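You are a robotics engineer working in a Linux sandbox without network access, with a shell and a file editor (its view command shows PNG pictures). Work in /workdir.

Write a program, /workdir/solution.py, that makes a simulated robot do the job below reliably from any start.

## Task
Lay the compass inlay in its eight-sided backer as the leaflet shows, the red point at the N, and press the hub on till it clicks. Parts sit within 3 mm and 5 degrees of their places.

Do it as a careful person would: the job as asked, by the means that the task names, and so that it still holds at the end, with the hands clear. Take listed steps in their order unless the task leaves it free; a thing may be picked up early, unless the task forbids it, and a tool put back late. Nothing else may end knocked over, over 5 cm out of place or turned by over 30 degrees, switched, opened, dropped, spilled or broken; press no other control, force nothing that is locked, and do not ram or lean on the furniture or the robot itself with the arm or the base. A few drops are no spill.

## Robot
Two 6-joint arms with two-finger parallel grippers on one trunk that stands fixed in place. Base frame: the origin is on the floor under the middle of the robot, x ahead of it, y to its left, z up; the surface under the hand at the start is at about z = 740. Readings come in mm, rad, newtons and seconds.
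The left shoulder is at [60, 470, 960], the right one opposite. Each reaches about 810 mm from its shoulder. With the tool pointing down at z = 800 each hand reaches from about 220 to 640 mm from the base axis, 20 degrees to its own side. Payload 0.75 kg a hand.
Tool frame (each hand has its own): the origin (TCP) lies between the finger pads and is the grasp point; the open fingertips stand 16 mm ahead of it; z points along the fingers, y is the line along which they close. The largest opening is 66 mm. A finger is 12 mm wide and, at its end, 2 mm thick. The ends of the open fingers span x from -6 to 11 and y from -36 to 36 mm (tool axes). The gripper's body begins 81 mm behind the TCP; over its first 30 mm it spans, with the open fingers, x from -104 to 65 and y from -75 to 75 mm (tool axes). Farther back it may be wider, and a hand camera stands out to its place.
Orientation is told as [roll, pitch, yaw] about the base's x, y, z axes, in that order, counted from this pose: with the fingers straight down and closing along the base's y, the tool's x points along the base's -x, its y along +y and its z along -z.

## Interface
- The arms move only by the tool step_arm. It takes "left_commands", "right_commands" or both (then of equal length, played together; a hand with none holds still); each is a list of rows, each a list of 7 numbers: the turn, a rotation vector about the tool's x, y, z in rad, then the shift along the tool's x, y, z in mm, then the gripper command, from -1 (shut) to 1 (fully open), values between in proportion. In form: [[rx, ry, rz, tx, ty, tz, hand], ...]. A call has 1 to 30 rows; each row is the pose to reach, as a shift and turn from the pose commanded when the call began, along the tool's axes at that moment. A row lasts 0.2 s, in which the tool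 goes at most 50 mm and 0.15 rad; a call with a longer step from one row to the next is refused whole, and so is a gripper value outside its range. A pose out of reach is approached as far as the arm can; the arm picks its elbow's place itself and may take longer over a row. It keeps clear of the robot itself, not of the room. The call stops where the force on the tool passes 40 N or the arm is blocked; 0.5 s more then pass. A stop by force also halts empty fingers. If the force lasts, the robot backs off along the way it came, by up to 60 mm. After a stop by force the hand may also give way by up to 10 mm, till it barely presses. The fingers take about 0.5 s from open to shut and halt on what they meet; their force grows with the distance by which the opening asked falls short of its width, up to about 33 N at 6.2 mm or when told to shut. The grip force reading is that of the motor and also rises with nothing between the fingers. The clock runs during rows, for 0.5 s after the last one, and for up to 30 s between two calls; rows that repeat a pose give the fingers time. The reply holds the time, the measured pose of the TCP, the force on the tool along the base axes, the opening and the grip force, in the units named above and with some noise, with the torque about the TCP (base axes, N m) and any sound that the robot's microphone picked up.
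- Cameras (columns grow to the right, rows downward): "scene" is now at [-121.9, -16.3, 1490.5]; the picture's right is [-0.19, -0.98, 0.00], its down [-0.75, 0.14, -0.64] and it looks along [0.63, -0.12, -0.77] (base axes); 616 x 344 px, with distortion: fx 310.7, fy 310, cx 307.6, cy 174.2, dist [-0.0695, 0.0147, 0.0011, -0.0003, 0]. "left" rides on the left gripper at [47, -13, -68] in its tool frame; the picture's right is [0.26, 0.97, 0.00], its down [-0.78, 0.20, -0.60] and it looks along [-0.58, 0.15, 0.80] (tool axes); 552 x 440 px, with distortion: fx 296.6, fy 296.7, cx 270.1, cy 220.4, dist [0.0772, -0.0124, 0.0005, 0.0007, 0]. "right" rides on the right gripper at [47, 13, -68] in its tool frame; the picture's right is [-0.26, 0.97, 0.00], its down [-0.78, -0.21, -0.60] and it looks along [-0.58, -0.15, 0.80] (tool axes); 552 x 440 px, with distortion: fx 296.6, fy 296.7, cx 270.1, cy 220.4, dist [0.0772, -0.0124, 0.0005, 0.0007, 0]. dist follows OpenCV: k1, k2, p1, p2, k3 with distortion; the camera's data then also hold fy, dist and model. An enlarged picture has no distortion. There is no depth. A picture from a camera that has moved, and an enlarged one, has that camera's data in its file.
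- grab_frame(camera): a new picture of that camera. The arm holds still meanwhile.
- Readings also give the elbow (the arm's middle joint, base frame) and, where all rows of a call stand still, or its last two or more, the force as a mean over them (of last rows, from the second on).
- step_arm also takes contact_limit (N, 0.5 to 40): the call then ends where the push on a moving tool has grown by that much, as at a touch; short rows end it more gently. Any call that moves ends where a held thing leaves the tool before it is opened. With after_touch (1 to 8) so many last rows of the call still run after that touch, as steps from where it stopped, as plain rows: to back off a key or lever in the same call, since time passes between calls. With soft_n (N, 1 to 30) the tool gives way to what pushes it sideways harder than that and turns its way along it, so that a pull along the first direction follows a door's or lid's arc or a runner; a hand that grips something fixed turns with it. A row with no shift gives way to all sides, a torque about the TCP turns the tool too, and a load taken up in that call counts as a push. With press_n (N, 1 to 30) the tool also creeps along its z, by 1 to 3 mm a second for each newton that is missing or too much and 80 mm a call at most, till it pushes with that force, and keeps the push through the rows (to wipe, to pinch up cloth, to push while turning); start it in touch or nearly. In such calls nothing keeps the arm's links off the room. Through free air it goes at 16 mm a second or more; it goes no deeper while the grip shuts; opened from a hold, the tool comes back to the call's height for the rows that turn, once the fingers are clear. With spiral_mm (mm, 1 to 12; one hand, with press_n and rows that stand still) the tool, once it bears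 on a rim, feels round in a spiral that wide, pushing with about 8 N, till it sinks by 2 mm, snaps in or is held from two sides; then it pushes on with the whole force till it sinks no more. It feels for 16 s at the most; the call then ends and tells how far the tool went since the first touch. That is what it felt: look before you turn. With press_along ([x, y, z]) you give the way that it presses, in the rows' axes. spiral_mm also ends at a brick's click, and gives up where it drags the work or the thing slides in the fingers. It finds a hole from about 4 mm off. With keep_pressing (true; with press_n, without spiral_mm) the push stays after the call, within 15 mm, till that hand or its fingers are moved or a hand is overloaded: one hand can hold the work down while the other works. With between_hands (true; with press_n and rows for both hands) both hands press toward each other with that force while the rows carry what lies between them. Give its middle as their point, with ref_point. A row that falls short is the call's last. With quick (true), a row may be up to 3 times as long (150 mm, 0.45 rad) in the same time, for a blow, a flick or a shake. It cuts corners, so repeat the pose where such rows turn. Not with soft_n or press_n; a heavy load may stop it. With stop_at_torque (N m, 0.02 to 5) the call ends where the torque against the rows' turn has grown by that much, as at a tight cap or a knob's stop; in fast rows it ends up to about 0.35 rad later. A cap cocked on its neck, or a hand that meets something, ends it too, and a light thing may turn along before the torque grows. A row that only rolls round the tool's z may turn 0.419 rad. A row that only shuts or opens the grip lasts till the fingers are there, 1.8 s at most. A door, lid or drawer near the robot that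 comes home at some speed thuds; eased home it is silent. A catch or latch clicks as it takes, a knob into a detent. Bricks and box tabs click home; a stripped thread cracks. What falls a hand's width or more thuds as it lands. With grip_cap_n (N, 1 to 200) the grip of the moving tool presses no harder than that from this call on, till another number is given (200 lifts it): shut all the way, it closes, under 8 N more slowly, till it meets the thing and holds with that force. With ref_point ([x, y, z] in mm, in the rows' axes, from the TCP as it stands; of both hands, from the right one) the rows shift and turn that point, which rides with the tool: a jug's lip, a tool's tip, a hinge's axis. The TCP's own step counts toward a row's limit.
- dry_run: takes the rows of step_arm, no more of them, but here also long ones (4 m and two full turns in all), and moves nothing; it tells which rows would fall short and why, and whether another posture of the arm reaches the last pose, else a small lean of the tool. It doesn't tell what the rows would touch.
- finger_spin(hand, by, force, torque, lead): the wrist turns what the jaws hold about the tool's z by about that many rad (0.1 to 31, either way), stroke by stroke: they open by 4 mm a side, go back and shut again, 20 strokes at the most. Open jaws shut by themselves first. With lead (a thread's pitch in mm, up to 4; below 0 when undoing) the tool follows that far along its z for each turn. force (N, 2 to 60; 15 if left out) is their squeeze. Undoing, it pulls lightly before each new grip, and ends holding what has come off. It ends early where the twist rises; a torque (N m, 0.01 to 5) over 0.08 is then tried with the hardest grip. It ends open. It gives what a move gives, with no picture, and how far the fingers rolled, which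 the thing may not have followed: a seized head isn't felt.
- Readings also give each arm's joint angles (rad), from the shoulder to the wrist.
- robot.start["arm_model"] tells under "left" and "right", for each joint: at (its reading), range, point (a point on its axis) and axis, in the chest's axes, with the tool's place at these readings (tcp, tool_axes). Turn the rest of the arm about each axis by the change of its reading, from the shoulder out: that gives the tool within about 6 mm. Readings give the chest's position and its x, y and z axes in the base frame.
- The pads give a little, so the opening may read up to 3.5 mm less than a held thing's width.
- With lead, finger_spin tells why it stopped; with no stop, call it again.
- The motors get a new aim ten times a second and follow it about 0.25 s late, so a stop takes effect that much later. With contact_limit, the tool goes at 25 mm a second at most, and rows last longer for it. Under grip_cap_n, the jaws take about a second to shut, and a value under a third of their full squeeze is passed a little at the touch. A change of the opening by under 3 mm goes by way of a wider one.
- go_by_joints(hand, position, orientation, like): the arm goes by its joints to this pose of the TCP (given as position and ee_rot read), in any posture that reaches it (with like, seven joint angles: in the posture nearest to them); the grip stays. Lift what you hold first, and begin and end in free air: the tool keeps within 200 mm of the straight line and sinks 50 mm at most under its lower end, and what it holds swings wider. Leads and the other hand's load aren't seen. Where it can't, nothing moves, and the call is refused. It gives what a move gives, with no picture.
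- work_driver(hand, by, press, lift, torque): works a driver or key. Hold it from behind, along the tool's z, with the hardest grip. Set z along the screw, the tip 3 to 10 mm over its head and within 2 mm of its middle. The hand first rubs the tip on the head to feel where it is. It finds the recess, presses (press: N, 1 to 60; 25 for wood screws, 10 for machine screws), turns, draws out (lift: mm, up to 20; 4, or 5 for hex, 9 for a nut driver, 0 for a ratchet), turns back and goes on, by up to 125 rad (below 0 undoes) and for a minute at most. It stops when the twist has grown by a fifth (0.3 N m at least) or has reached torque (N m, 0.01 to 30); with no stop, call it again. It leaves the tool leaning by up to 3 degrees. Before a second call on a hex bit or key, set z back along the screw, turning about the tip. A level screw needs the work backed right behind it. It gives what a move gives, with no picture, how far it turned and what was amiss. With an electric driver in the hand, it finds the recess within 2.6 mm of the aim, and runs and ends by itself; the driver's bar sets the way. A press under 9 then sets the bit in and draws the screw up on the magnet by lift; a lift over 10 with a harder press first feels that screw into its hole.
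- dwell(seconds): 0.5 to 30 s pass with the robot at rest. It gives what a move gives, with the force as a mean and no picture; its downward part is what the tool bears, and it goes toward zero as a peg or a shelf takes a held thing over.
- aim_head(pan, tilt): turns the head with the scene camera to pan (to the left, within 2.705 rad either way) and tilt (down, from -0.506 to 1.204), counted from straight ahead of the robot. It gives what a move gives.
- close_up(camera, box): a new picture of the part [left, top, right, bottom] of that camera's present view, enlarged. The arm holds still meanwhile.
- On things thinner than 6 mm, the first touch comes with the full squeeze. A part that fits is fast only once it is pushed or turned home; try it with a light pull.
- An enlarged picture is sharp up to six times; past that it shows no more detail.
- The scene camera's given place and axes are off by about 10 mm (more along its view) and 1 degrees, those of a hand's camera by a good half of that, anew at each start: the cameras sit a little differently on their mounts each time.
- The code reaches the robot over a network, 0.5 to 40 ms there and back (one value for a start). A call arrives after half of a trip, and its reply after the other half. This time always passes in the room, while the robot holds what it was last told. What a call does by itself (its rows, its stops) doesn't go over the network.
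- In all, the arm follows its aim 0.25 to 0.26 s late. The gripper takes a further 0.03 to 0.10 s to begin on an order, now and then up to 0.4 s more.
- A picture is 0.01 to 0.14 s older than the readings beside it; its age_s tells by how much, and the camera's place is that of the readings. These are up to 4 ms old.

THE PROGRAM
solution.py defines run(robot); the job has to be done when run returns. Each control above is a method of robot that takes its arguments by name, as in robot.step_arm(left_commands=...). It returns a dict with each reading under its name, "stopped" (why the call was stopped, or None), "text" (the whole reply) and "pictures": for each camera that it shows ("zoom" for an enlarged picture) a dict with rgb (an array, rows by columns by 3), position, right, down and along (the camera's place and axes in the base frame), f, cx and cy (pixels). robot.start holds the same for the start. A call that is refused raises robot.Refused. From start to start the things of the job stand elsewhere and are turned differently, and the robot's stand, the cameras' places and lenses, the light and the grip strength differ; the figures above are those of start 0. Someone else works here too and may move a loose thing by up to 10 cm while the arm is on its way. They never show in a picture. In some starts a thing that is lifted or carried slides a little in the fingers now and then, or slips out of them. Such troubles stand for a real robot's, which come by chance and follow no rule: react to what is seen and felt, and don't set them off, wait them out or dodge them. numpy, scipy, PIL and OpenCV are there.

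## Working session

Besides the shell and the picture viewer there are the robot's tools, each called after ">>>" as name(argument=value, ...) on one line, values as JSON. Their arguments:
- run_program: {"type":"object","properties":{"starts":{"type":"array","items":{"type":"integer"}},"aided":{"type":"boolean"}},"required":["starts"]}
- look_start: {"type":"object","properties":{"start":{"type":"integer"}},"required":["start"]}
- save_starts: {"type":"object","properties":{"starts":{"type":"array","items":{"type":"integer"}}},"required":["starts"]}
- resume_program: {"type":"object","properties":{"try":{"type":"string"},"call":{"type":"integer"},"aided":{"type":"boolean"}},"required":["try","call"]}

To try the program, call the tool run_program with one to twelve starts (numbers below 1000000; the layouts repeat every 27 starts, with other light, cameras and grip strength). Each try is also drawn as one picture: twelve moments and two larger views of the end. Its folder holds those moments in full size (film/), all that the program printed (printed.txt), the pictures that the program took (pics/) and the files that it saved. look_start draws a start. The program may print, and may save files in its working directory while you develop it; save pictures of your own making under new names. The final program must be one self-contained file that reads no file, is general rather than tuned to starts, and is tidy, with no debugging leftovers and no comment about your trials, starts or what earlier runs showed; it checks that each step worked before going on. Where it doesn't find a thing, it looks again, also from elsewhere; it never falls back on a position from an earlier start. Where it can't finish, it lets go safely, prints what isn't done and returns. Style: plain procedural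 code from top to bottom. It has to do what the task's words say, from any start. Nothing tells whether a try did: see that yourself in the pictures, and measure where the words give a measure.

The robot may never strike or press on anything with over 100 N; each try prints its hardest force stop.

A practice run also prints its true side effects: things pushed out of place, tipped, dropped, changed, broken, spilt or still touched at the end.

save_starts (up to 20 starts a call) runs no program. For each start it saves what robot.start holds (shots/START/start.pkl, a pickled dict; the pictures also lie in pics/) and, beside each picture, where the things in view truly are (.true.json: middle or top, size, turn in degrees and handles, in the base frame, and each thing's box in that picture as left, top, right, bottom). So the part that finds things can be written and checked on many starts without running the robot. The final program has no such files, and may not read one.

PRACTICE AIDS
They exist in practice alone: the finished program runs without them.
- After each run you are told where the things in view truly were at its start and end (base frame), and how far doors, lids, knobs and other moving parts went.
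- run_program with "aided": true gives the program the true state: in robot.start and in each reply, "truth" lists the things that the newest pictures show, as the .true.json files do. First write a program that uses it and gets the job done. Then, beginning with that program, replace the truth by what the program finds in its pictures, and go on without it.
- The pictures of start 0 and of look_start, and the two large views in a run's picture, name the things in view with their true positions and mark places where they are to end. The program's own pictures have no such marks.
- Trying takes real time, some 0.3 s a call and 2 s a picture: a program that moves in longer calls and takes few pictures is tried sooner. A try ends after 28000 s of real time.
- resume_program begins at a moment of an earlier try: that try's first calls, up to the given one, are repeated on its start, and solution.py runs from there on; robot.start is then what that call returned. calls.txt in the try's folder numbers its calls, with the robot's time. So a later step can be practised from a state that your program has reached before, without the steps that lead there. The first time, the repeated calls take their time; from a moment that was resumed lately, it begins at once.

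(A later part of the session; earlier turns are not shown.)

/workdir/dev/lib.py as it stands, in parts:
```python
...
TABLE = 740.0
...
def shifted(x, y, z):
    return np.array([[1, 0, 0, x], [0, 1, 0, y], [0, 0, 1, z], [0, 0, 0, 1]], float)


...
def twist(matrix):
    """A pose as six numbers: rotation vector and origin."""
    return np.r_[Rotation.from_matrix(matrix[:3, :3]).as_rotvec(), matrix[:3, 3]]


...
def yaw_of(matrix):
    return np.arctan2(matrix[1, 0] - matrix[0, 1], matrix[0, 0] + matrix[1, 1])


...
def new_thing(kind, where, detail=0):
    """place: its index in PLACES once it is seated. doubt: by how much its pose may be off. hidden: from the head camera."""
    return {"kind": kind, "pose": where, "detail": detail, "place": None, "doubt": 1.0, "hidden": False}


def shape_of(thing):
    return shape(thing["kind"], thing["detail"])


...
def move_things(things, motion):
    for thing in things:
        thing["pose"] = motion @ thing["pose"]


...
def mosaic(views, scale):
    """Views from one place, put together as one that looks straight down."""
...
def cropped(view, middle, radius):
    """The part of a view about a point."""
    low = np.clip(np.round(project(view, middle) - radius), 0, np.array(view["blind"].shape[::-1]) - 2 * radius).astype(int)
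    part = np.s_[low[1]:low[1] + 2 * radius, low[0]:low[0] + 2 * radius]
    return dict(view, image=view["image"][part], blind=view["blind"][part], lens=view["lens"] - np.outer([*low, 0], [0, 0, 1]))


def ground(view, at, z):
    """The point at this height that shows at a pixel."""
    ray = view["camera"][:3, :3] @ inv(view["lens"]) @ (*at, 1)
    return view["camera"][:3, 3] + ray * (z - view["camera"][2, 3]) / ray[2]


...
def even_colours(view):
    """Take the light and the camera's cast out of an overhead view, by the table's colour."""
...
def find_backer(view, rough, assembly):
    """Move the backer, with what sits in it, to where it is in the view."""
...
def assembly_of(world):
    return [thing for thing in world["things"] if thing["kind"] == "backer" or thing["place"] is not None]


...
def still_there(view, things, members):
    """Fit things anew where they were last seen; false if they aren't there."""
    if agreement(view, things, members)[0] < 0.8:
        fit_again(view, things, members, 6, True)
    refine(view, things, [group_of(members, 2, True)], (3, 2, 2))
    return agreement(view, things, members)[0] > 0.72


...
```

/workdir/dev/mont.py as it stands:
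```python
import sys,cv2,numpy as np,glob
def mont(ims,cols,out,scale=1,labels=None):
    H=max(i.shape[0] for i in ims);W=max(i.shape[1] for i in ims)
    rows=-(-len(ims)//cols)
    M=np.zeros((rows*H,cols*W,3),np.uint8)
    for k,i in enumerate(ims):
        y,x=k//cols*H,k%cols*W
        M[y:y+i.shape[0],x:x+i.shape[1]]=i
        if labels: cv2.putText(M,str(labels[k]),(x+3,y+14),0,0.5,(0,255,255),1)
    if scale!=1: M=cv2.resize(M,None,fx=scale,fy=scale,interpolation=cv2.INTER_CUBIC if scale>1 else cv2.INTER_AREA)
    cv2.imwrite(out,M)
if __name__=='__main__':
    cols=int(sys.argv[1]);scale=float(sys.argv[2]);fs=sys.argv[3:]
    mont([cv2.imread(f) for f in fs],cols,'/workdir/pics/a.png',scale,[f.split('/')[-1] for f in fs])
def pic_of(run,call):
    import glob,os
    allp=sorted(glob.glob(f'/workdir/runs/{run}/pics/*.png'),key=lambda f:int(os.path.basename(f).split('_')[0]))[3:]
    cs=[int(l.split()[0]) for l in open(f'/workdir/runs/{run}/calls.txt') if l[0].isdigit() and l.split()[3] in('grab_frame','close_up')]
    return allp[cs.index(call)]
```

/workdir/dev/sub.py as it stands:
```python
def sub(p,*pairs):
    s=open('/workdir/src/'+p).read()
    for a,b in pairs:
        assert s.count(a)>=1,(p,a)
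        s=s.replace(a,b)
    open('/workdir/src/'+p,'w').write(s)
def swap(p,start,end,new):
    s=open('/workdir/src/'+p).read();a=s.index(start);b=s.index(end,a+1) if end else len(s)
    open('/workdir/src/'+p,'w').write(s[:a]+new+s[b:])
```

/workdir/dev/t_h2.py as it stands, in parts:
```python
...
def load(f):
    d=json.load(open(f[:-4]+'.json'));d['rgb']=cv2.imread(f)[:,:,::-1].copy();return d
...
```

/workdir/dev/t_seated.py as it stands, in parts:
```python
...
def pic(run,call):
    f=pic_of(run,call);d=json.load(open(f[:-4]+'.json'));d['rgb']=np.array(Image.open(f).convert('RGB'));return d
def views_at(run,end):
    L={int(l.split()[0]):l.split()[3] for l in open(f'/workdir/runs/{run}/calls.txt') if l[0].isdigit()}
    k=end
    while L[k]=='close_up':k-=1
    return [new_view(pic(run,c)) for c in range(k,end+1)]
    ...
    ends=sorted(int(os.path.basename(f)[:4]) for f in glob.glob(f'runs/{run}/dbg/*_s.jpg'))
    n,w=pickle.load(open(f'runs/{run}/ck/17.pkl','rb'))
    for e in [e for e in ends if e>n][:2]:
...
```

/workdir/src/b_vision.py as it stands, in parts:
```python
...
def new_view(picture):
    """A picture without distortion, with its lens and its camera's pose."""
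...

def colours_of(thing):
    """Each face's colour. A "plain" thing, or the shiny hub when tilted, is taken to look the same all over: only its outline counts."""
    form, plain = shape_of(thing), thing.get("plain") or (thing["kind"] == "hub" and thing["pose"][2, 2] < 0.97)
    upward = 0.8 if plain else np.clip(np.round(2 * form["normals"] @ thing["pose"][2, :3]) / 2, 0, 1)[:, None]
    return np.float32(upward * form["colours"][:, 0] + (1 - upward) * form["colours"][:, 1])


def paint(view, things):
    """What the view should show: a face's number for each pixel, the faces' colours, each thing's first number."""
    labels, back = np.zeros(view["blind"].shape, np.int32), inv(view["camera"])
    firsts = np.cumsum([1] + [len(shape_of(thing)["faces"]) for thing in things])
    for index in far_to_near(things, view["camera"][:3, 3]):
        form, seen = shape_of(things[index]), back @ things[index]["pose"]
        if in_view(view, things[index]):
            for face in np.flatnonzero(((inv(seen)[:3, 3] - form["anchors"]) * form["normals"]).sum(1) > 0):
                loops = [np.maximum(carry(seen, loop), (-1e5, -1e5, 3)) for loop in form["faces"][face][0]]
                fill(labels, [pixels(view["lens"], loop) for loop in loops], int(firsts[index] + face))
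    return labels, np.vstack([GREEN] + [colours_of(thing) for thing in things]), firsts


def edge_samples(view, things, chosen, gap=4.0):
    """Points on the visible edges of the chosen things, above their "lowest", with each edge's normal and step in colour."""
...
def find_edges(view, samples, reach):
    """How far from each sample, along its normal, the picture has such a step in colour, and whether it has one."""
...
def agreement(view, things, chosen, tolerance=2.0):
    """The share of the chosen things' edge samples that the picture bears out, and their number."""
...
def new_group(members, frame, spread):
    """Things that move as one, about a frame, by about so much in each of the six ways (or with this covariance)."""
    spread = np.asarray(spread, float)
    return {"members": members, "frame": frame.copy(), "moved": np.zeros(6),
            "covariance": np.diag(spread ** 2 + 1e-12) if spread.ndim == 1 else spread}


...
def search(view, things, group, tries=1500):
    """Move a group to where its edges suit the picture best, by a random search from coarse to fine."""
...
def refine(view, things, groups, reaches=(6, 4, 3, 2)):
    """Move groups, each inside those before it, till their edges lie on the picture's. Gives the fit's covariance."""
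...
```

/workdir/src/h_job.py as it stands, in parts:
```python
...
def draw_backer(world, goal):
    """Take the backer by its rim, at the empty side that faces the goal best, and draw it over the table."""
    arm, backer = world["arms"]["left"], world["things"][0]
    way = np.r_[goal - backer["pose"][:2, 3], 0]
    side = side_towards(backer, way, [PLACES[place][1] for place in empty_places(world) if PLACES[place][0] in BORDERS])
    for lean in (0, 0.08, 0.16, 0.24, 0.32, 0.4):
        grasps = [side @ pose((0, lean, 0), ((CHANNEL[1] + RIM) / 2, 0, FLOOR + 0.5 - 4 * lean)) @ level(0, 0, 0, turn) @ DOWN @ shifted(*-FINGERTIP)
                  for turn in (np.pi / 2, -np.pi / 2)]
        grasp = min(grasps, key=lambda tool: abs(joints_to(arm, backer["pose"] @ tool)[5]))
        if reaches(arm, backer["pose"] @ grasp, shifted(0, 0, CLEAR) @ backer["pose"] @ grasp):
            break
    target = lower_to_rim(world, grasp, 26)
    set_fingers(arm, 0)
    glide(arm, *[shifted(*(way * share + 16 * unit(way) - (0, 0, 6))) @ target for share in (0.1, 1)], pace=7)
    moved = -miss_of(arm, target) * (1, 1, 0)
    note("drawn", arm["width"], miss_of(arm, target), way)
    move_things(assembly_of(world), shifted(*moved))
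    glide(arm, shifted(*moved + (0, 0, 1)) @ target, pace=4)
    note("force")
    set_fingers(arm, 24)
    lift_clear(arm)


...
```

>>> run_program(starts=[67,57,27,29,31,35,38,39])

```text
start 67: the program ran to its end; ended at 1718 s after 742 calls; force stops 0; side effects: none; picture: runs/038_start67/film.png
truly, at the start (base frame, mm): north point middle [622.0, 96.0, 751.0], turned -90.0 degrees; long point middle [687.0, 189.0, 751.0], turned -76.0 degrees; long point middle [630.0, 291.0, 751.0], turned 91.0 degrees; long point middle [665.0, 404.0, 751.0], turned 97.0 degrees; short point middle [482.0, 108.0, 751.0], turned -78.0 degrees; short point middle [571.0, 204.0, 751.0], turned -69.0 degrees; short point middle [456.0, 189.0, 751.0], turned 30.0 degrees; short point middle [407.0, 332.0, 751.0], turned 104.0 degrees; brown border piece middle [460.0, -316.0, 751.0], turned 6.0 degrees; orange border piece middle [619.0, -369.0, 751.0], turned -2.0 degrees; brown border piece middle [320.0, -417.0, 751.0], turned -21.0 degrees; orange border piece middle [681.0, -556.0, 751.0], turned 57.0 degrees; brown border piece middle [466.0, -378.0, 751.0], turned -6.0 degrees; orange border piece middle [603.0, -299.0, 751.0], turned 10.0 degrees; brown border piece middle [511.0, -484.0, 751.0], turned 11.0 degrees; orange border piece middle [295.0, -291.0, 751.0], turned -68.0 degrees
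truly, at the end (base frame, mm): north point middle [637.0, -93.0, 763.0], turned -96.0 degrees; long point middle [564.0, -152.0, 763.0], turned 174.0 degrees; long point middle [578.0, -19.0, 763.0], turned -6.0 degrees; long point middle [504.0, -79.0, 763.0], turned 84.0 degrees; short point middle [606.0, -129.0, 763.0], turned -141.0 degrees; short point middle [528.0, -121.0, 763.0], turned 129.0 degrees; short point middle [537.0, -42.0, 763.0], turned 39.0 degrees; short point middle [615.0, -51.0, 763.0], turned -51.0 degrees; brown border piece middle [704.0, -99.0, 763.0], turned -96.0 degrees; orange border piece middle [466.0, -169.0, 763.0], turned 129.0 degrees; brown border piece middle [585.0, 47.0, 763.0], turned -6.0 degrees; orange border piece middle [656.0, -189.0, 763.0], turned -141.0 degrees; brown border piece middle [439.0, -71.0, 763.0], turned 84.0 degrees; orange border piece middle [487.0, 19.0, 763.0], turned 39.0 degrees; brown border piece middle [555.0, -219.0, 763.0], turned 174.0 degrees; orange border piece middle [675.0, -1.0, 763.0], turned -51.0 degrees
Trouble: stopped in row 6 (left hand): the held thing left the tool
Trouble: stopped in row 7 (right hand): the held thing left the tool
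Trouble: the fingers don't get down beside the orange piece
Trouble: the backer isn't found
Trouble: the backer isn't found
Trouble: the backer isn't found
Trouble: the backer isn't found
Trouble: the backer isn't found
Trouble: the backer isn't found
Trouble: the backer isn't found
Trouble: the backer isn't found
Trouble: the backer isn't found
Trouble: the backer isn't found
Not done: putting the backer back

start 57: the program ran to its end; ended at 1677 s after 643 calls; force stops 0; side effects: none; picture: runs/038_start57/film.png
truly, at the start (base frame, mm): north point middle [624.0, 158.0, 751.0], turned -84.0 degrees; long point middle [654.0, 224.0, 751.0], turned -95.0 degrees; long point middle [561.0, 291.0, 751.0], turned 87.0 degrees; long point middle [551.0, 428.0, 751.0], turned 121.0 degrees; short point middle [503.0, 171.0, 751.0], turned -90.0 degrees; short point middle [399.0, 142.0, 751.0], turned -88.0 degrees; short point middle [387.0, 278.0, 751.0], turned 119.0 degrees; short point middle [460.0, 332.0, 751.0], turned 14.0 degrees; brown border piece middle [560.0, -249.0, 751.0], turned 179.0 degrees; orange border piece middle [743.0, -300.0, 751.0], turned -4.0 degrees; brown border piece middle [322.0, -268.0, 751.0], turned 141.0 degrees; orange border piece middle [649.0, -457.0, 751.0], turned 6.0 degrees; brown border piece middle [677.0, -533.0, 751.0], turned -158.0 degrees; orange border piece middle [550.0, -315.0, 751.0], turned 179.0 degrees; brown border piece middle [720.0, -361.0, 751.0], turned 5.0 degrees; orange border piece middle [429.0, -437.0, 751.0], turned 5.0 degrees
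truly, at the end (base frame, mm): north point middle [633.0, -42.0, 763.0], turned -91.0 degrees; long point middle [566.0, -107.0, 763.0], turned 179.0 degrees; long point middle [567.0, 26.0, 763.0], turned -1.0 degrees; long point middle [499.0, -40.0, 763.0], turned 89.0 degrees; short point middle [527.0, -1.0, 763.0], turned 44.0 degrees; short point middle [606.0, -2.0, 763.0], turned -46.0 degrees; short point middle [526.0, -80.0, 763.0], turned 134.0 degrees; short point middle [604.0, -80.0, 763.0], turned -136.0 degrees; brown border piece middle [568.0, 93.0, 763.0], turned -1.0 degrees; orange border piece middle [470.0, -133.0, 763.0], turned 134.0 degrees; brown border piece middle [700.0, -42.0, 763.0], turned -91.0 degrees; orange border piece middle [661.0, -136.0, 763.0], turned -136.0 degrees; brown border piece middle [563.0, -175.0, 763.0], turned 179.0 degrees; orange border piece middle [661.0, 53.0, 763.0], turned -46.0 degrees; brown border piece middle [432.0, -38.0, 763.0], turned 89.0 degrees; orange border piece middle [473.0, 55.0, 763.0], turned 44.0 degrees
Trouble: stopped in row 7 (left hand): the held thing left the tool
The inlay is laid and the hub has clicked on; the backer stands 10 mm from where it stood.

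start 27: the program ran to its end; ended at 1728 s after 714 calls; force stops 1, the hardest at 40 N; side effects: none; picture: runs/038_start27/film.png
truly, at the start (base frame, mm): north point middle [675.0, 211.0, 751.0], turned -83.0 degrees; long point middle [564.0, 268.0, 751.0], turned -93.0 degrees; long point middle [745.0, 279.0, 751.0], turned -95.0 degrees; long point middle [560.0, 447.0, 751.0], turned -107.0 degrees; short point middle [456.0, 222.0, 751.0], turned -113.0 degrees; short point middle [507.0, 319.0, 751.0], turned 92.0 degrees; short point middle [350.0, 299.0, 751.0], turned -4.0 degrees; short point middle [456.0, 415.0, 751.0], turned -94.0 degrees; brown border piece middle [455.0, -208.0, 751.0], turned 167.0 degrees; orange border piece middle [715.0, -280.0, 751.0], turned -2.0 degrees; brown border piece middle [492.0, -368.0, 751.0], turned -1.0 degrees; orange border piece middle [639.0, -431.0, 751.0], turned 31.0 degrees; brown border piece middle [405.0, -283.0, 751.0], turned 11.0 degrees; orange border piece middle [654.0, -202.0, 751.0], turned -8.0 degrees; brown border piece middle [657.0, -342.0, 751.0], turned 3.0 degrees; orange border piece middle [336.0, -387.0, 751.0], turned -161.0 degrees
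truly, at the end (base frame, mm): north point middle [633.0, 19.0, 763.0], turned -86.0 degrees; long point middle [500.0, 10.0, 763.0], turned 94.0 degrees; long point middle [572.0, -51.0, 763.0], turned -176.0 degrees; long point middle [562.0, 82.0, 763.0], turned 4.0 degrees; short point middle [524.0, 51.0, 763.0], turned 49.0 degrees; short point middle [531.0, -28.0, 763.0], turned 139.0 degrees; short point middle [603.0, 57.0, 763.0], turned -41.0 degrees; short point middle [608.0, -21.0, 763.0], turned -131.0 degrees; brown border piece middle [700.0, 26.0, 763.0], turned -86.0 degrees; orange border piece middle [479.0, -86.0, 763.0], turned 139.0 degrees; brown border piece middle [433.0, 5.0, 763.0], turned 94.0 degrees; orange border piece middle [669.0, -72.0, 763.0], turned -131.0 degrees; brown border piece middle [556.0, 148.0, 763.0], turned 5.0 degrees; orange border piece middle [653.0, 117.0, 763.0], turned -40.0 degrees; brown border piece middle [576.0, -119.0, 763.0], turned -176.0 degrees; orange border piece middle [465.0, 102.0, 763.0], turned 49.0 degrees
Trouble: stopped in row 1 (left hand): the force on the tool passed its limit at 40 N (the readings are from after the stop)
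Trouble: stopped in row 7 (right hand): the held thing left the tool
Trouble: the fingers don't get down beside the orange piece
Trouble: stopped in row 30 (right hand): the held thing left the tool
The inlay is laid and the hub has clicked on; the backer stands 15 mm from where it stood.

start 29: the program ran to its end; ended at 1489 s after 609 calls; force stops 0; side effects: none; picture: runs/038_start29/film.png
truly, at the start (base frame, mm): north point middle [625.0, 220.0, 751.0], turned -78.0 degrees; long point middle [585.0, 282.0, 751.0], turned -92.0 degrees; long point middle [724.0, 310.0, 751.0], turned -63.0 degrees; long point middle [530.0, 404.0, 751.0], turned -94.0 degrees; short point middle [506.0, 190.0, 751.0], turned -86.0 degrees; short point middle [414.0, 294.0, 751.0], turned 174.0 degrees; short point middle [486.0, 282.0, 751.0], turned -111.0 degrees; short point middle [330.0, 317.0, 751.0], turned -59.0 degrees; brown border piece middle [316.0, -49.0, 751.0], turned -86.0 degrees; orange border piece middle [669.0, -275.0, 751.0], turned 5.0 degrees; brown border piece middle [508.0, -269.0, 751.0], turned -5.0 degrees; orange border piece middle [546.0, -449.0, 751.0], turned 93.0 degrees; brown border piece middle [289.0, -219.0, 751.0], turned 112.0 degrees; orange border piece middle [614.0, -191.0, 751.0], turned 2.0 degrees; brown border piece middle [706.0, -388.0, 751.0], turned -97.0 degrees; orange border piece middle [325.0, -343.0, 751.0], turned -31.0 degrees
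truly, at the end (base frame, mm): north point middle [629.0, 7.0, 763.0], turned -90.0 degrees; long point middle [495.0, 8.0, 763.0], turned 90.0 degrees; long point middle [563.0, -58.0, 763.0], turned 180.0 degrees; long point middle [562.0, 75.0, 763.0], turned 0.0 degrees; short point middle [523.0, -31.0, 763.0], turned 135.0 degrees; short point middle [602.0, 47.0, 763.0], turned -45.0 degrees; short point middle [523.0, 47.0, 763.0], turned 45.0 degrees; short point middle [601.0, -31.0, 763.0], turned -135.0 degrees; brown border piece middle [696.0, 9.0, 763.0], turned -90.0 degrees; orange border piece middle [467.0, -86.0, 763.0], turned 135.0 degrees; brown border piece middle [429.0, 9.0, 763.0], turned 90.0 degrees; orange border piece middle [658.0, -86.0, 763.0], turned -135.0 degrees; brown border piece middle [562.0, 142.0, 763.0], turned 0.0 degrees; orange border piece middle [468.0, 103.0, 763.0], turned 45.0 degrees; brown border piece middle [561.0, -126.0, 763.0], turned 180.0 degrees; orange border piece middle [656.0, 103.0, 763.0], turned -45.0 degrees
The inlay is laid and the hub has clicked on; the backer stands 8 mm from where it stood.

start 31: the program ran to its end; ended at 1799 s after 829 calls; force stops 1, the hardest at 40 N; side effects: none; picture: runs/038_start31/film.png
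truly, at the start (base frame, mm): north point middle [646.0, 211.0, 751.0], turned -99.0 degrees; long point middle [645.0, 294.0, 751.0], turned -93.0 degrees; long point middle [759.0, 369.0, 751.0], turned -92.0 degrees; long point middle [580.0, 469.0, 751.0], turned 28.0 degrees; short point middle [495.0, 218.0, 751.0], turned -85.0 degrees; short point middle [517.0, 273.0, 751.0], turned -80.0 degrees; short point middle [478.0, 339.0, 751.0], turned -71.0 degrees; short point middle [373.0, 439.0, 751.0], turned -34.0 degrees; brown border piece middle [451.0, -223.0, 751.0], turned 165.0 degrees; orange border piece middle [629.0, -265.0, 751.0], turned 2.0 degrees; brown border piece middle [471.0, -297.0, 751.0], turned 3.0 degrees; orange border piece middle [579.0, -448.0, 751.0], turned 124.0 degrees; brown border piece middle [301.0, -374.0, 751.0], turned -37.0 degrees; orange border piece middle [639.0, -206.0, 751.0], turned -4.0 degrees; brown border piece middle [706.0, -340.0, 751.0], turned 5.0 degrees; orange border piece middle [301.0, -89.0, 751.0], turned -68.0 degrees
truly, at the end (base frame, mm): north point middle [629.0, 8.0, 763.0], turned -88.0 degrees; long point middle [496.0, 4.0, 763.0], turned 92.0 degrees; long point middle [566.0, -60.0, 763.0], turned -178.0 degrees; long point middle [561.0, 73.0, 763.0], turned 2.0 degrees; short point middle [601.0, 47.0, 763.0], turned -43.0 degrees; short point middle [603.0, -31.0, 763.0], turned -133.0 degrees; short point middle [525.0, -35.0, 763.0], turned 137.0 degrees; short point middle [523.0, 44.0, 763.0], turned 47.0 degrees; brown border piece middle [697.0, 12.0, 763.0], turned -88.0 degrees; orange border piece middle [471.0, -91.0, 763.0], turned 137.0 degrees; brown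 border piece middle [429.0, 2.0, 763.0], turned 92.0 degrees; orange border piece middle [662.0, -84.0, 763.0], turned -133.0 degrees; brown border piece middle [558.0, 140.0, 763.0], turned 2.0 degrees; orange border piece middle [465.0, 98.0, 763.0], turned 47.0 degrees; brown border piece middle [566.0, -128.0, 763.0], turned -178.0 degrees; orange border piece middle [653.0, 104.0, 763.0], turned -43.0 degrees
Trouble: the brown piece isn't where it was
Trouble: the hub piece isn't where it was
Trouble: the hub piece isn't where it was
Trouble: the hub piece isn't where it was
Trouble: the hub piece isn't where it was
Trouble: the hub piece isn't where it was
Trouble: the hub piece isn't where it was
Trouble: the hub piece isn't where it was
Trouble: the hub piece isn't where it was
Trouble: the hub piece isn't where it was
Trouble: stopped in row 12 (left hand): the force on the tool passed its limit at 40 N (the readings are from after the stop)
The inlay is laid and the hub has clicked on; the backer stands 6 mm from where it stood.

start 35: the program ran to its end; ended at 1485 s after 598 calls; force stops 0; side effects: none; picture: runs/038_start35/film.png
truly, at the start (base frame, mm): north point middle [592.0, 273.0, 751.0], turned -90.0 degrees; long point middle [637.0, 330.0, 751.0], turned -100.0 degrees; long point middle [668.0, 432.0, 751.0], turned -80.0 degrees; long point middle [592.0, 542.0, 751.0], turned -97.0 degrees; short point middle [442.0, 263.0, 751.0], turned -85.0 degrees; short point middle [346.0, 280.0, 751.0], turned 114.0 degrees; short point middle [493.0, 377.0, 751.0], turned -175.0 degrees; short point middle [338.0, 476.0, 751.0], turned 176.0 degrees; brown border piece middle [322.0, -187.0, 751.0], turned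 -83.0 degrees; orange border piece middle [657.0, -220.0, 751.0], turned 4.0 degrees; brown border piece middle [473.0, -304.0, 751.0], turned 2.0 degrees; orange border piece middle [725.0, -375.0, 751.0], turned 21.0 degrees; brown border piece middle [426.0, -204.0, 751.0], turned 125.0 degrees; orange border piece middle [654.0, -157.0, 751.0], turned 2.0 degrees; brown border piece middle [642.0, -299.0, 751.0], turned 6.0 degrees; orange border piece middle [526.0, -405.0, 751.0], turned 44.0 degrees
truly, at the end (base frame, mm): north point middle [624.0, 55.0, 763.0], turned -90.0 degrees; long point middle [490.0, 54.0, 763.0], turned 90.0 degrees; long point middle [558.0, -12.0, 763.0], turned -180.0 degrees; long point middle [557.0, 122.0, 763.0], turned 0.0 degrees; short point middle [518.0, 15.0, 763.0], turned 135.0 degrees; short point middle [518.0, 94.0, 763.0], turned 45.0 degrees; short point middle [596.0, 16.0, 763.0], turned -135.0 degrees; short point middle [596.0, 94.0, 763.0], turned -45.0 degrees; brown border piece middle [691.0, 57.0, 763.0], turned -90.0 degrees; orange border piece middle [462.0, 149.0, 763.0], turned 45.0 degrees; brown border piece middle [424.0, 55.0, 763.0], turned 90.0 degrees; orange border piece middle [654.0, -38.0, 763.0], turned -135.0 degrees; brown border piece middle [556.0, 189.0, 763.0], turned 1.0 degrees; orange border piece middle [650.0, 151.0, 763.0], turned -44.0 degrees; brown border piece middle [557.0, -79.0, 763.0], turned -180.0 degrees; orange border piece middle [463.0, -40.0, 763.0], turned 135.0 degrees
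The inlay is laid and the hub has clicked on; the backer stands 7 mm from where it stood.

start 38: the program ran to its end; ended at 1460 s after 589 calls; force stops 0; side effects: none; picture: runs/038_start38/film.png
truly, at the start (base frame, mm): north point middle [604.0, 204.0, 751.0], turned -104.0 degrees; long point middle [624.0, 283.0, 751.0], turned -91.0 degrees; long point middle [742.0, 403.0, 751.0], turned 129.0 degrees; long point middle [558.0, 448.0, 751.0], turned 102.0 degrees; short point middle [496.0, 224.0, 751.0], turned -79.0 degrees; short point middle [498.0, 275.0, 751.0], turned -88.0 degrees; short point middle [615.0, 360.0, 751.0], turned -122.0 degrees; short point middle [459.0, 389.0, 751.0], turned 157.0 degrees; brown border piece middle [318.0, 48.0, 751.0], turned 123.0 degrees; orange border piece middle [674.0, -275.0, 751.0], turned -11.0 degrees; brown border piece middle [320.0, -228.0, 751.0], turned 150.0 degrees; orange border piece middle [615.0, -469.0, 751.0], turned 22.0 degrees; brown border piece middle [469.0, -277.0, 751.0], turned 141.0 degrees; orange border piece middle [667.0, -207.0, 751.0], turned 176.0 degrees; brown border piece middle [668.0, -354.0, 751.0], turned -3.0 degrees; orange border piece middle [394.0, -397.0, 751.0], turned 4.0 degrees
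truly, at the end (base frame, mm): north point middle [625.0, 3.0, 763.0], turned -89.0 degrees; long point middle [491.0, 2.0, 763.0], turned 91.0 degrees; long point middle [560.0, -63.0, 763.0], turned -179.0 degrees; long point middle [558.0, 70.0, 763.0], turned 1.0 degrees; short point middle [520.0, -37.0, 763.0], turned 136.0 degrees; short point middle [598.0, 43.0, 763.0], turned -44.0 degrees; short point middle [598.0, -35.0, 763.0], turned -134.0 degrees; short point middle [519.0, 42.0, 763.0], turned 46.0 degrees; brown border piece middle [693.0, 6.0, 763.0], turned -89.0 degrees; orange border piece middle [465.0, -92.0, 763.0], turned 136.0 degrees; brown border piece middle [557.0, 137.0, 763.0], turned 1.0 degrees; orange border piece middle [656.0, -90.0, 763.0], turned -134.0 degrees; brown border piece middle [425.0, 2.0, 763.0], turned 90.0 degrees; orange border piece middle [651.0, 99.0, 763.0], turned -44.0 degrees; brown border piece middle [559.0, -131.0, 763.0], turned -179.0 degrees; orange border piece middle [463.0, 97.0, 763.0], turned 46.0 degrees
Trouble: stopped in row 10 (right hand): the held thing left the tool
The inlay is laid and the hub has clicked on; the backer stands 5 mm from where it stood.

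start 39: the program ran to its end; ended at 1505 s after 617 calls; force stops 0; side effects: none; picture: runs/038_start39/film.png
truly, at the start (base frame, mm): north point middle [608.0, 265.0, 751.0], turned -88.0 degrees; long point middle [731.0, 345.0, 751.0], turned -74.0 degrees; long point middle [637.0, 391.0, 751.0], turned 163.0 degrees; long point middle [744.0, 528.0, 751.0], turned -136.0 degrees; short point middle [453.0, 292.0, 751.0], turned 74.0 degrees; short point middle [547.0, 330.0, 751.0], turned -93.0 degrees; short point middle [413.0, 363.0, 751.0], turned -121.0 degrees; short point middle [629.0, 492.0, 751.0], turned 175.0 degrees; brown border piece middle [519.0, -178.0, 751.0], turned 2.0 degrees; orange border piece middle [390.0, -307.0, 751.0], turned 59.0 degrees; brown border piece middle [564.0, -297.0, 751.0], turned -1.0 degrees; orange border piece middle [755.0, -398.0, 751.0], turned 173.0 degrees; brown border piece middle [538.0, -230.0, 751.0], turned 1.0 degrees; orange border piece middle [693.0, -195.0, 751.0], turned -140.0 degrees; brown border piece middle [719.0, -332.0, 751.0], turned -174.0 degrees; orange border piece middle [351.0, -72.0, 751.0], turned 98.0 degrees
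truly, at the end (base frame, mm): north point middle [672.0, 54.0, 763.0], turned -91.0 degrees; long point middle [538.0, 56.0, 763.0], turned 89.0 degrees; long point middle [607.0, 123.0, 763.0], turned -1.0 degrees; long point middle [605.0, -11.0, 763.0], turned 179.0 degrees; short point middle [566.0, 17.0, 763.0], turned 134.0 degrees; short point middle [567.0, 95.0, 763.0], turned 44.0 degrees; short point middle [646.0, 94.0, 763.0], turned -46.0 degrees; short point middle [644.0, 16.0, 763.0], turned -136.0 degrees; brown border piece middle [740.0, 55.0, 763.0], turned -91.0 degrees; orange border piece middle [512.0, 151.0, 763.0], turned 44.0 degrees; brown border piece middle [472.0, 58.0, 763.0], turned 89.0 degrees; orange border piece middle [509.0, -37.0, 763.0], turned 134.0 degrees; brown border piece middle [607.0, 189.0, 763.0], turned -1.0 degrees; orange border piece middle [699.0, -41.0, 763.0], turned -136.0 degrees; brown border piece middle [603.0, -78.0, 763.0], turned 179.0 degrees; orange border piece middle [701.0, 149.0, 763.0], turned -46.0 degrees
Trouble: something lies on the spot
Trouble: something lies on the spot
The inlay is laid and the hub has clicked on; the backer stands 8 mm from where it stood.
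```

```bash
cd /workdir; sed -n '/checkpoint 17/,$p' runs/038_start67/log.txt | cut -c1-130 | grep -vE "look| F " | head -9; echo == 31; grep -m1 -B6 -A6 "TROUBLE.*hub" runs/038_start31/log.txt | cut -c1-140; grep -E "pick . hub|TROUBLE" runs/038_start31/log.txt | cut -c1-90 | tail -7; grep -B9 -A2 "TROUBLE.*force" runs/038_start31/log.txt | cut -c1-120;  echo == 39;  grep -B7 "TROUBLE" runs/038_start39/log.txt | grep -v "held \[" | cut -c1-150
```

```text
[614] == checkpoint 17 1423s
[625] survey 18 backer [375 175   0  -9] missing [] strays [] 1432s
[625]   route 8.0 20.0 [  9.9 269.  235.2  87.2 121.2 406.6 405.8   0. ]
[648]   pushed [-165.8  275.5   -1.2] [ 153.9 -272.6    0. ]
[661] !! TROUBLE RuntimeError("the backer isn't found")
[670] !! TROUBLE RuntimeError("the backer isn't found")
[679] !! TROUBLE RuntimeError("the backer isn't found")
[688] !! TROUBLE RuntimeError("the backer isn't found")
[697] !! TROUBLE RuntimeError("the backer isn't found")
== 31
[587]   check 0.67 -0.76 [-0.  -0.5] [  1. 302.]
[587] == checkpoint 16 1305s
[598] survey 18 backer [393 191   0   0] missing [] strays [] 1315s
[598] pick l hub [ 445  491    0 -115] lean [ 0. -0.] at [ 0.   0.  21.5] open 59.0
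[598]   route 2.0 20.0 [365.4   0. ]
[601]   look l found 1 stale off [ 0.2 -0.   0. ] [-0.1  0.4  0.8]
[601] !! TROUBLE RuntimeError("the hub piece isn't where it was")
[615] survey 18 backer [393 191   0   0] missing [] strays [] 1333s
[615] pick l hub [ 445  491    0 -115] lean [ 0. -0.] at [ 0.   0.  21.5] open 59.0
[615]   route 2.0 20.0 [362.9   0. ]
[618]   look l found 1 stale off [ 0.2 -0.1  0.1] [0.1 0.3 0.8]
[618] !! TROUBLE RuntimeError("the hub piece isn't where it was")
[632] survey 18 backer [393 191   0   0] missing [] strays [] 1353s
[703] !! TROUBLE RuntimeError("the hub piece isn't where it was")
[717] pick l hub [ 445  491    0 -115] lean [ 0. -0.] at [ 0.   0.  21.5] open 59.0
[720] !! TROUBLE RuntimeError("the hub piece isn't where it was")
[734] pick l hub [ 445  491    0 -114] lean [ 0. -0.] at [ 0.   0.  21.5] open 59.0
[737] !! TROUBLE RuntimeError("the hub piece isn't where it was")
[751] pick l hub [ 445  491    0 -114] lean [ 0. -0.] at [ 0.   0.  21.5] open 59.0
[785] !! TROUBLE RuntimeError('stopped in row 12 (left hand): the force on the tool passed
[763]   in [-0.   0.   0.   0.4  0.2 -0.8] F [-5.0, 3.2, 10.9]
[767]   look l found 1  off [-0.1  0.  -0. ] [-0. -0.  0.]
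[767]   check -0.26 -0.53 [ 0.1 -0. ] [  0.7 132. ]
[767] == checkpoint 17 1520s
[778] survey 18 backer [393 191   0   0] missing [] strays [] 1530s
[781]   look l found 1  off [-0.   0.1 -0. ] [-0.3  0.2  0.1]
[783]   F [-7.5, 10.2, 1.9] [0.2, -0.7, -0.7]
[784]   F [-12.6, 12.9, 9.1] [-0.4, 0.5, 0.2]
[785] REPLY step_arm stopped in row 12 (left hand): the force on the tool passed its limit at 40 N (the readings are fro
[785] !! TROUBLE RuntimeError('stopped in row 12 (left hand): the force on the tool passed its limit at 40 N (the readin
[798] survey 18 backer [410 175   0   0] missing [] strays [] 1557s
[801]   look l found 1  off [ 0.1  0.2 -0.1] [-0.4  0.3  0.4]
== 39
[459]   look r found 0  off [ 0. -0. -0.] [-0.  0.  0.] held True w 31.1 chg [ 0.3 -0.1  0.1 -0.   0.3 -0.4]
[459]   put [334. -14.] -90.0 0.0
[461] REPLY step_arm None ["right hand out of reach, approached as far as the arm can: row 30 (row 30: the arm would meet the robot's body; short by 4
[462] REPLY step_arm None ["right hand out of reach, approached as far as the arm can: row 1 (row 1: the arm would meet the robot's body; short by 7.0
[463] REPLY step_arm None ["right hand out of reach, approached as far as the arm can: row 5 (row 5: the arm would meet the robot's body; short by 7.0
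[463]   miss [ -0.7   1.  -37.3]
[463] !! TROUBLE RuntimeError('something lies on the spot')
[467]   look r found 1 stale off [-0.1 -0.  -0. ] [-0.1 -0.2  0.1] held True w 31.1 chg [ 0.1 -0.1 -0.   0.  -0.  -0. ]
[467]   put [334. -28.] -90.0 0.0
[468] REPLY step_arm None ["right hand out of reach, approached as far as the arm can: row 7 (row 7: the arm would meet the robot's body; short by 3.0
[469] REPLY step_arm None ["right hand out of reach, approached as far as the arm can: row 4 (row 4: the arm would meet the robot's body; short by 5.0
[469]   miss [ -0.8  -3.3 -45.4]
[469] !! TROUBLE RuntimeError('something lies on the spot')
```

```bash
cd /workdir; grep -m1 "^\[461\]" runs/038_start39/log.txt; sed -n '/^\[469\] !!/,+8p' runs/038_start39/log.txt | cut -c1-120; grep -B3 "^\[459\]" runs/038_start39/log.txt | grep pick; grep -B12 "^\[459\]" runs/038_start39/log.txt | grep pick; python3 - <<'EOF'
import sys;sys.path.insert(0,'dev')
from mont import *
ims=[cv2.imread('runs/038_start31/dbg/0601.jpg'),cv2.imread(pic_of('038_start31',601)),cv2.imread(pic_of('038_start67',653))]
mont(ims,3,'pics/a.png',0.85)
EOF
```

```text
[461] REPLY step_arm None ["right hand out of reach, approached as far as the arm can: row 30 (row 30: the arm would meet the robot's body; short by 4.0 mm and 0.0 rad)"]
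[469] !! TROUBLE RuntimeError('something lies on the spot')
[473]   held [1. 1. 1. 1. 1. 1. 1. 1.]
[473]   look r found 1 stale off [-0. -0.  0.] [-0.1 -0.   0.1] held True w 31.1 chg [ 0.1 -0.1 -0.   0.  -0.  -0. ]
[473]   put [376. -70.] -90.0 0.0
[475]   miss [-1.  -1.6 -2.6]
[489] survey 18 backer [420 225   0  -2] missing [] strays [] 1129s
[489] pick r orange [ 742 -412    0  -97] lean [35.  0.] at [0.  0.  6.6] open 54.0
[489]   route 8.0 20.0 [326.2  49.   95.5 417.1 643.6 140.5 188.1   0. ]
[492]   look r found 1  off [-0.  -0.1 -0. ] [ 0.4  0.  -0.6]
[449] pick r orange [ 682 -208    0  -50] lean [35.  0.] at [0.  0.  6.6] open 54.0
```

View /workdir/pics/a.png

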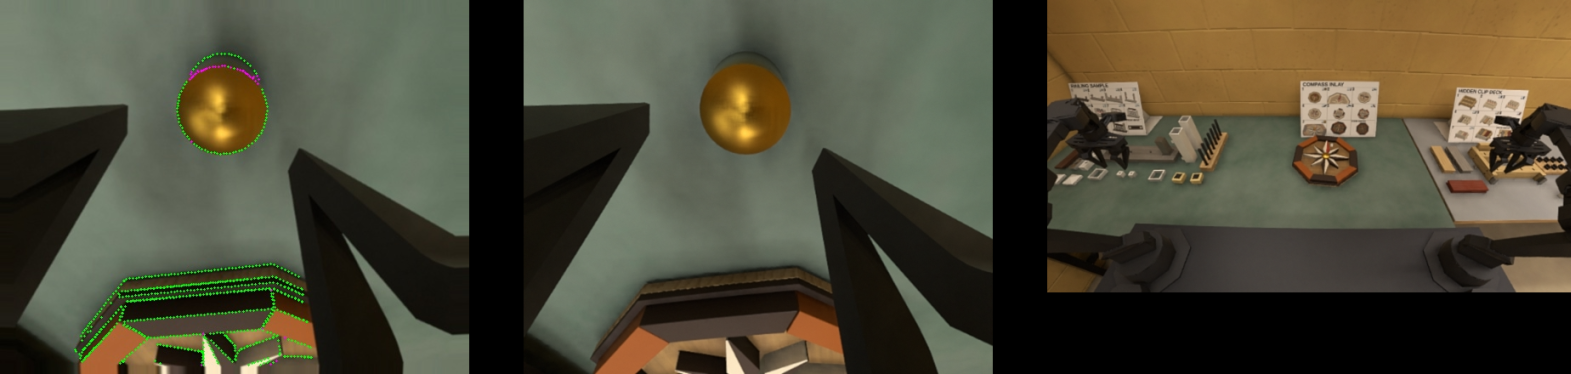

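```bash
cd /workdir; python3 - <<'EOF'
import sys;sys.path.insert(0,'dev')
from sub import *
sub('b_vision.py',('''def colours_of(thing):
    """Each face's colour. A "plain" thing, or the shiny hub when tilted, is taken to look the same all over: only its outline counts."""
    form, plain = shape_of(thing), thing.get("plain") or (thing["kind"] == "hub" and thing["pose"][2, 2] < 0.97)
    upward = 0.8 if plain else''','''def colours_of(thing, eye):
    """Each face's colour. Of a "plain" thing only the outline counts, as of the mirroring hub when it is tilted or near."""
    form, mirrors = shape_of(thing), thing["kind"] == "hub" and (thing["pose"][2, 2] < 0.97 or norm(eye - thing["pose"][:3, 3]) < 400)
    upward = 0.8 if thing.get("plain", mirrors) else'''),('colours_of(thing) for','colours_of(thing, view["camera"][:3, 3]) for'))
sub('h_job.py',('shifted(*moved + (0, 0, 1)) @ target','shifted(*moved + (0, 0, 3)) @ target'))
EOF
sh dev/mk.sh main0
cat > dev/t_hub.py <<'EOF'
from t_seated import *
out=[]
for f in sorted(glob.glob('runs/03[278]_start*/log.txt')):
    run=f.split('/')[1];L=open(f).read().split('\n');seen=0
    for i,l in enumerate(L):
        m=re.match(r'\[\d+\] pick . hub \[(.*?)\]',l)
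        if m and seen<2:
            seen+=1;c=next(int(x.split(']')[0][1:]) for x in L[i:] if 'look' in x)
            v=new_view(pic(run,c));xy=np.array(m[1].split(),float)[:2];r=[]
            hub=new_thing('hub',shifted(*xy,TABLE));hub['plain']=True
            im=v['image'];sat=cv2.blur(np.float32((im[...,0]>2.2*im[...,2])&(im[...,0]>50)),(61,61));sat[230:]=0;sat[:,:200]=0;sat[:,380:]=0
            at=np.unravel_index(sat.argmax(),sat.shape)[::-1];hub['pose']=shifted(*ground(v,at,TABLE+24)[:2],TABLE)
            g=new_group([hub],hub['pose'],(0.03,0.03,0,4,4,6));search(v,[hub],g);refine(v,[hub],[g]);P=hub['pose']
            for plain in(False,True):
                h=dict(hub,plain=plain,pose=P);refine(v,[h],[new_group([h],P,(0.01,0.01,0,1,1,2))],(4,3,2,2));r+=[agreement(v,[h],[h])[0]]
            out.append(r)
            if min(r)<0.8: print(run,c,np.array(r))
print(len(out),np.min(out,0),np.mean(out,0))
run='038_start67';n,w=pickle.load(open(f'runs/{run}/ck/17.pkl','rb'));views=views_at(run,661)
view,rough=(even_colours(mosaic(views,s)) for s in(1.,2.));view['camera']=rough['camera']=w['head']@view['camera'];A=assembly_of(w)
find_backer(view,rough,A);print(A[0]['pose'][:3,3],np.degrees(yaw_of(A[0]['pose'])),agreement(view,A,A),agreement(view,A,A[:1]))
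print(still_there(view,A,A),A[0]['pose'][:3,3],np.degrees(yaw_of(A[0]['pose'])),agreement(view,A,A),agreement(view,A,A[:1]))
im=np.clip(view['image'],0,255).astype(np.uint8)[:,:,::-1].copy();sm,_=edge_samples(view,A,A[:1]);off,ok=find_edges(view,sm,3)
for x,o in zip(sm['at'],ok&(abs(off)<2)): cv2.circle(im,tuple(np.round(x).astype(int)),1,(0,255,0) if o else (255,0,255),-1)
cv2.imwrite('pics/a.png',im[40:500,480:1000])
EOF
python3 dev/t_hub.py; ls dev/main*
```

```text
032_start10 87 [0.88 0.63]
032_start10 522 [0.95 0.67]
032_start13 113 [0.88 0.65]
032_start13 573 [0.72 0.6 ]
032_start14 71 [0.93 0.63]
032_start14 517 [0.85 0.62]
032_start15 72 [0.87 0.66]
032_start15 563 [0.85 0.66]
032_start17 95 [0.87 0.64]
032_start17 550 [0.87 0.65]
032_start9 106 [0.82 0.64]
032_start9 552 [0.87 0.64]
037_start28 72 [0.96 0.67]
037_start28 553 [0.95 0.6 ]
037_start30 64 [0.96 0.76]
037_start30 631 [0.96 0.6 ]
037_start32 38 [0.9  0.68]
037_start32 596 [0.89 0.7 ]
037_start33 83 [0.95 0.71]
037_start33 549 [0.89 0.71]
037_start34 83 [0.89 0.65]
037_start34 535 [0.91 0.66]
037_start36 106 [0.89 0.67]
037_start36 604 [0.87 0.65]
037_start40 104 [0.84 0.62]
037_start40 567 [0.85 0.63]
037_start44 96 [0.93 0.64]
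037_start44 555 [0.94 0.72]
038_start27 80 [0.84 0.71]
038_start27 640 [0.83 0.74]
038_start29 72 [0.85 0.64]
038_start29 553 [0.84 0.64]
038_start31 96 [0.81 0.67]
038_start31 601 [0.64 0.7 ]
038_start35 60 [0.9  0.61]
038_start35 546 [0.88 0.62]
038_start38 90 [0.88 0.64]
038_start38 534 [0.9  0.63]
038_start39 71 [0.9  0.62]
038_start39 562 [0.95 0.65]
038_start57 52 [0.93 0.65]
038_start57 586 [0.92 0.64]
038_start67 99 [0.91 0.6 ]
038_start67 602 [0.85 0.61]
44 [0.64 0.6 ] [0.88 0.65]
[554.2  -81.28 740.  ] -6.203742208446119 (np.float64(0.6590410529614541), 3191) (np.float64(0.4806701030927835), 776)
False [554.18 -81.23 740.  ] -6.155097964133473 (np.float64(0.6624960900844542), 3197) (np.float64(0.480719794344473), 778)
dev/main0.py
dev/main1.py
dev/main2.py
dev/main_push.py
dev/main_push2.py
dev/main_stand.py
dev/main_tumble.py
```

View /workdir/pics/a.png

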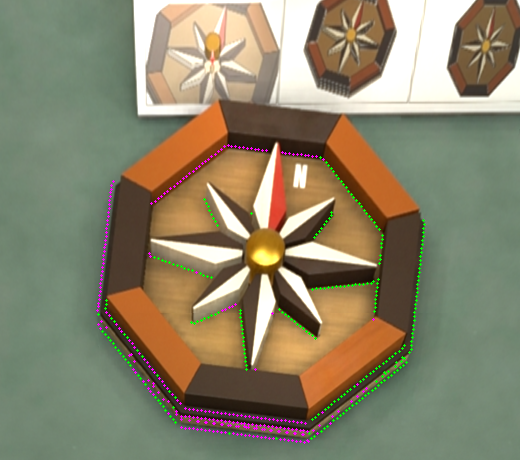

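```bash
cd /workdir; cat > dev/t_hub2.py <<'EOF'
from t_seated import *
from mont import mont
def draw(v,T,ch):
    im=np.clip(v['image'],0,255).astype(np.uint8)[:,:,::-1].copy();sm,_=edge_samples(v,T,ch,3);off,ok=find_edges(v,sm,3)
    for x,o in zip(sm['at'],ok&(abs(off)<2)): cv2.circle(im,tuple(np.round(x).astype(int)),0,(0,255,0) if o else (255,0,255),-1)
    return im
ims=[]
for run,c in(('038_start35',60),('038_start31',601)):
    v=new_view(pic(run,c));hub=new_thing('hub',np.eye(4));hub['plain']=False
    im=v['image'];sat=cv2.blur(np.float32((im[...,0]>2.2*im[...,2])&(im[...,0]>50)),(61,61));sat[230:]=0;sat[:,:200]=0;sat[:,380:]=0
    at=np.unravel_index(sat.argmax(),sat.shape)[::-1];hub['pose']=shifted(*ground(v,at,TABLE+24)[:2],TABLE)
    g=new_group([hub],hub['pose'],(0.03,0.03,0,4,4,6));search(v,[hub],g);refine(v,[hub],[g])
    for plain in(False,True):
        hub['plain']=plain;ims.append(draw(v,[hub],[hub])[at[1]-85:at[1]+75,at[0]-70:at[0]+70]);print(agreement(v,[hub],[hub]))
mont(ims,4,'pics/a.png',2.2)
run='038_start67';n,w=pickle.load(open(f'runs/{run}/ck/17.pkl','rb'));views=views_at(run,661)
view,rough=(even_colours(mosaic(views,s)) for s in(1.,2.));view['camera']=rough['camera']=w['head']@view['camera'];A=assembly_of(w)
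find_backer(view,rough,A);P=A[0]['pose'].copy();near=cropped(view,P[:3,3],220)
for dx in(-4,-2,0,2,4):
    row=[]
    for dy in(-4,-2,0,2,4):
        move_things(A,shifted(dx,dy,0)@P@inv(A[0]['pose']));row.append(agreement(near,A,A)[0])
    print(dx,np.array(row))
move_things(A,P@inv(A[0]['pose']));g=new_group(A,P,(0.03,0.03,0.02,5,5,20));refine(view,A,[g],(8,6,4,3,2,2));print(g['moved']*(57,57,57,1,1,1),agreement(view,A,A))
print(np.degrees(twist(w['head'])[:3]),(w['head']@mosaic(views,2.)['camera']-mosaic(views,2.)['camera'])[:3,3])
EOF
python3 dev/t_hub2.py; grep survey runs/038_start67/log.txt | cut -c1-60 | head -3; grep -m3 "look l" runs/038_start67/log.txt | cut -c1-100
```

```text
(np.float64(0.8908045977011494), 174)
(np.float64(0.6055045871559633), 109)
(np.float64(0.6272189349112426), 169)
(np.float64(0.6608695652173913), 115)
-4 [0.43 0.43 0.47 0.33 0.29]
-2 [0.42 0.58 0.59 0.44 0.35]
0 [0.38 0.56 0.66 0.51 0.36]
2 [0.34 0.53 0.64 0.55 0.39]
4 [0.33 0.41 0.47 0.4  0.35]
[-0.9   1.09 -0.52  5.36 -1.22 -7.08] (np.float64(0.9656050955414013), 3140)
[-1.05 -0.24  0.  ] [-3.17 14.14 13.93]
[12] survey 18 backer [541 -97   0   0] missing [] strays []
[119] survey 18 backer [545 -97   0   0] missing [] strays [
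[140] survey 18 backer [431  72   0  -5] missing [] strays [
[29]   look l found 8  off [ 0. -0. -0.] [-0.  0. -0.]
[31]   look l found 9  off [-0.  -0.  -0.1] [-0.   0.1  0.1]
[34]   look l found 10  off [ 0.   0.1 -0. ] [ 0.   0.  -0.1]
```

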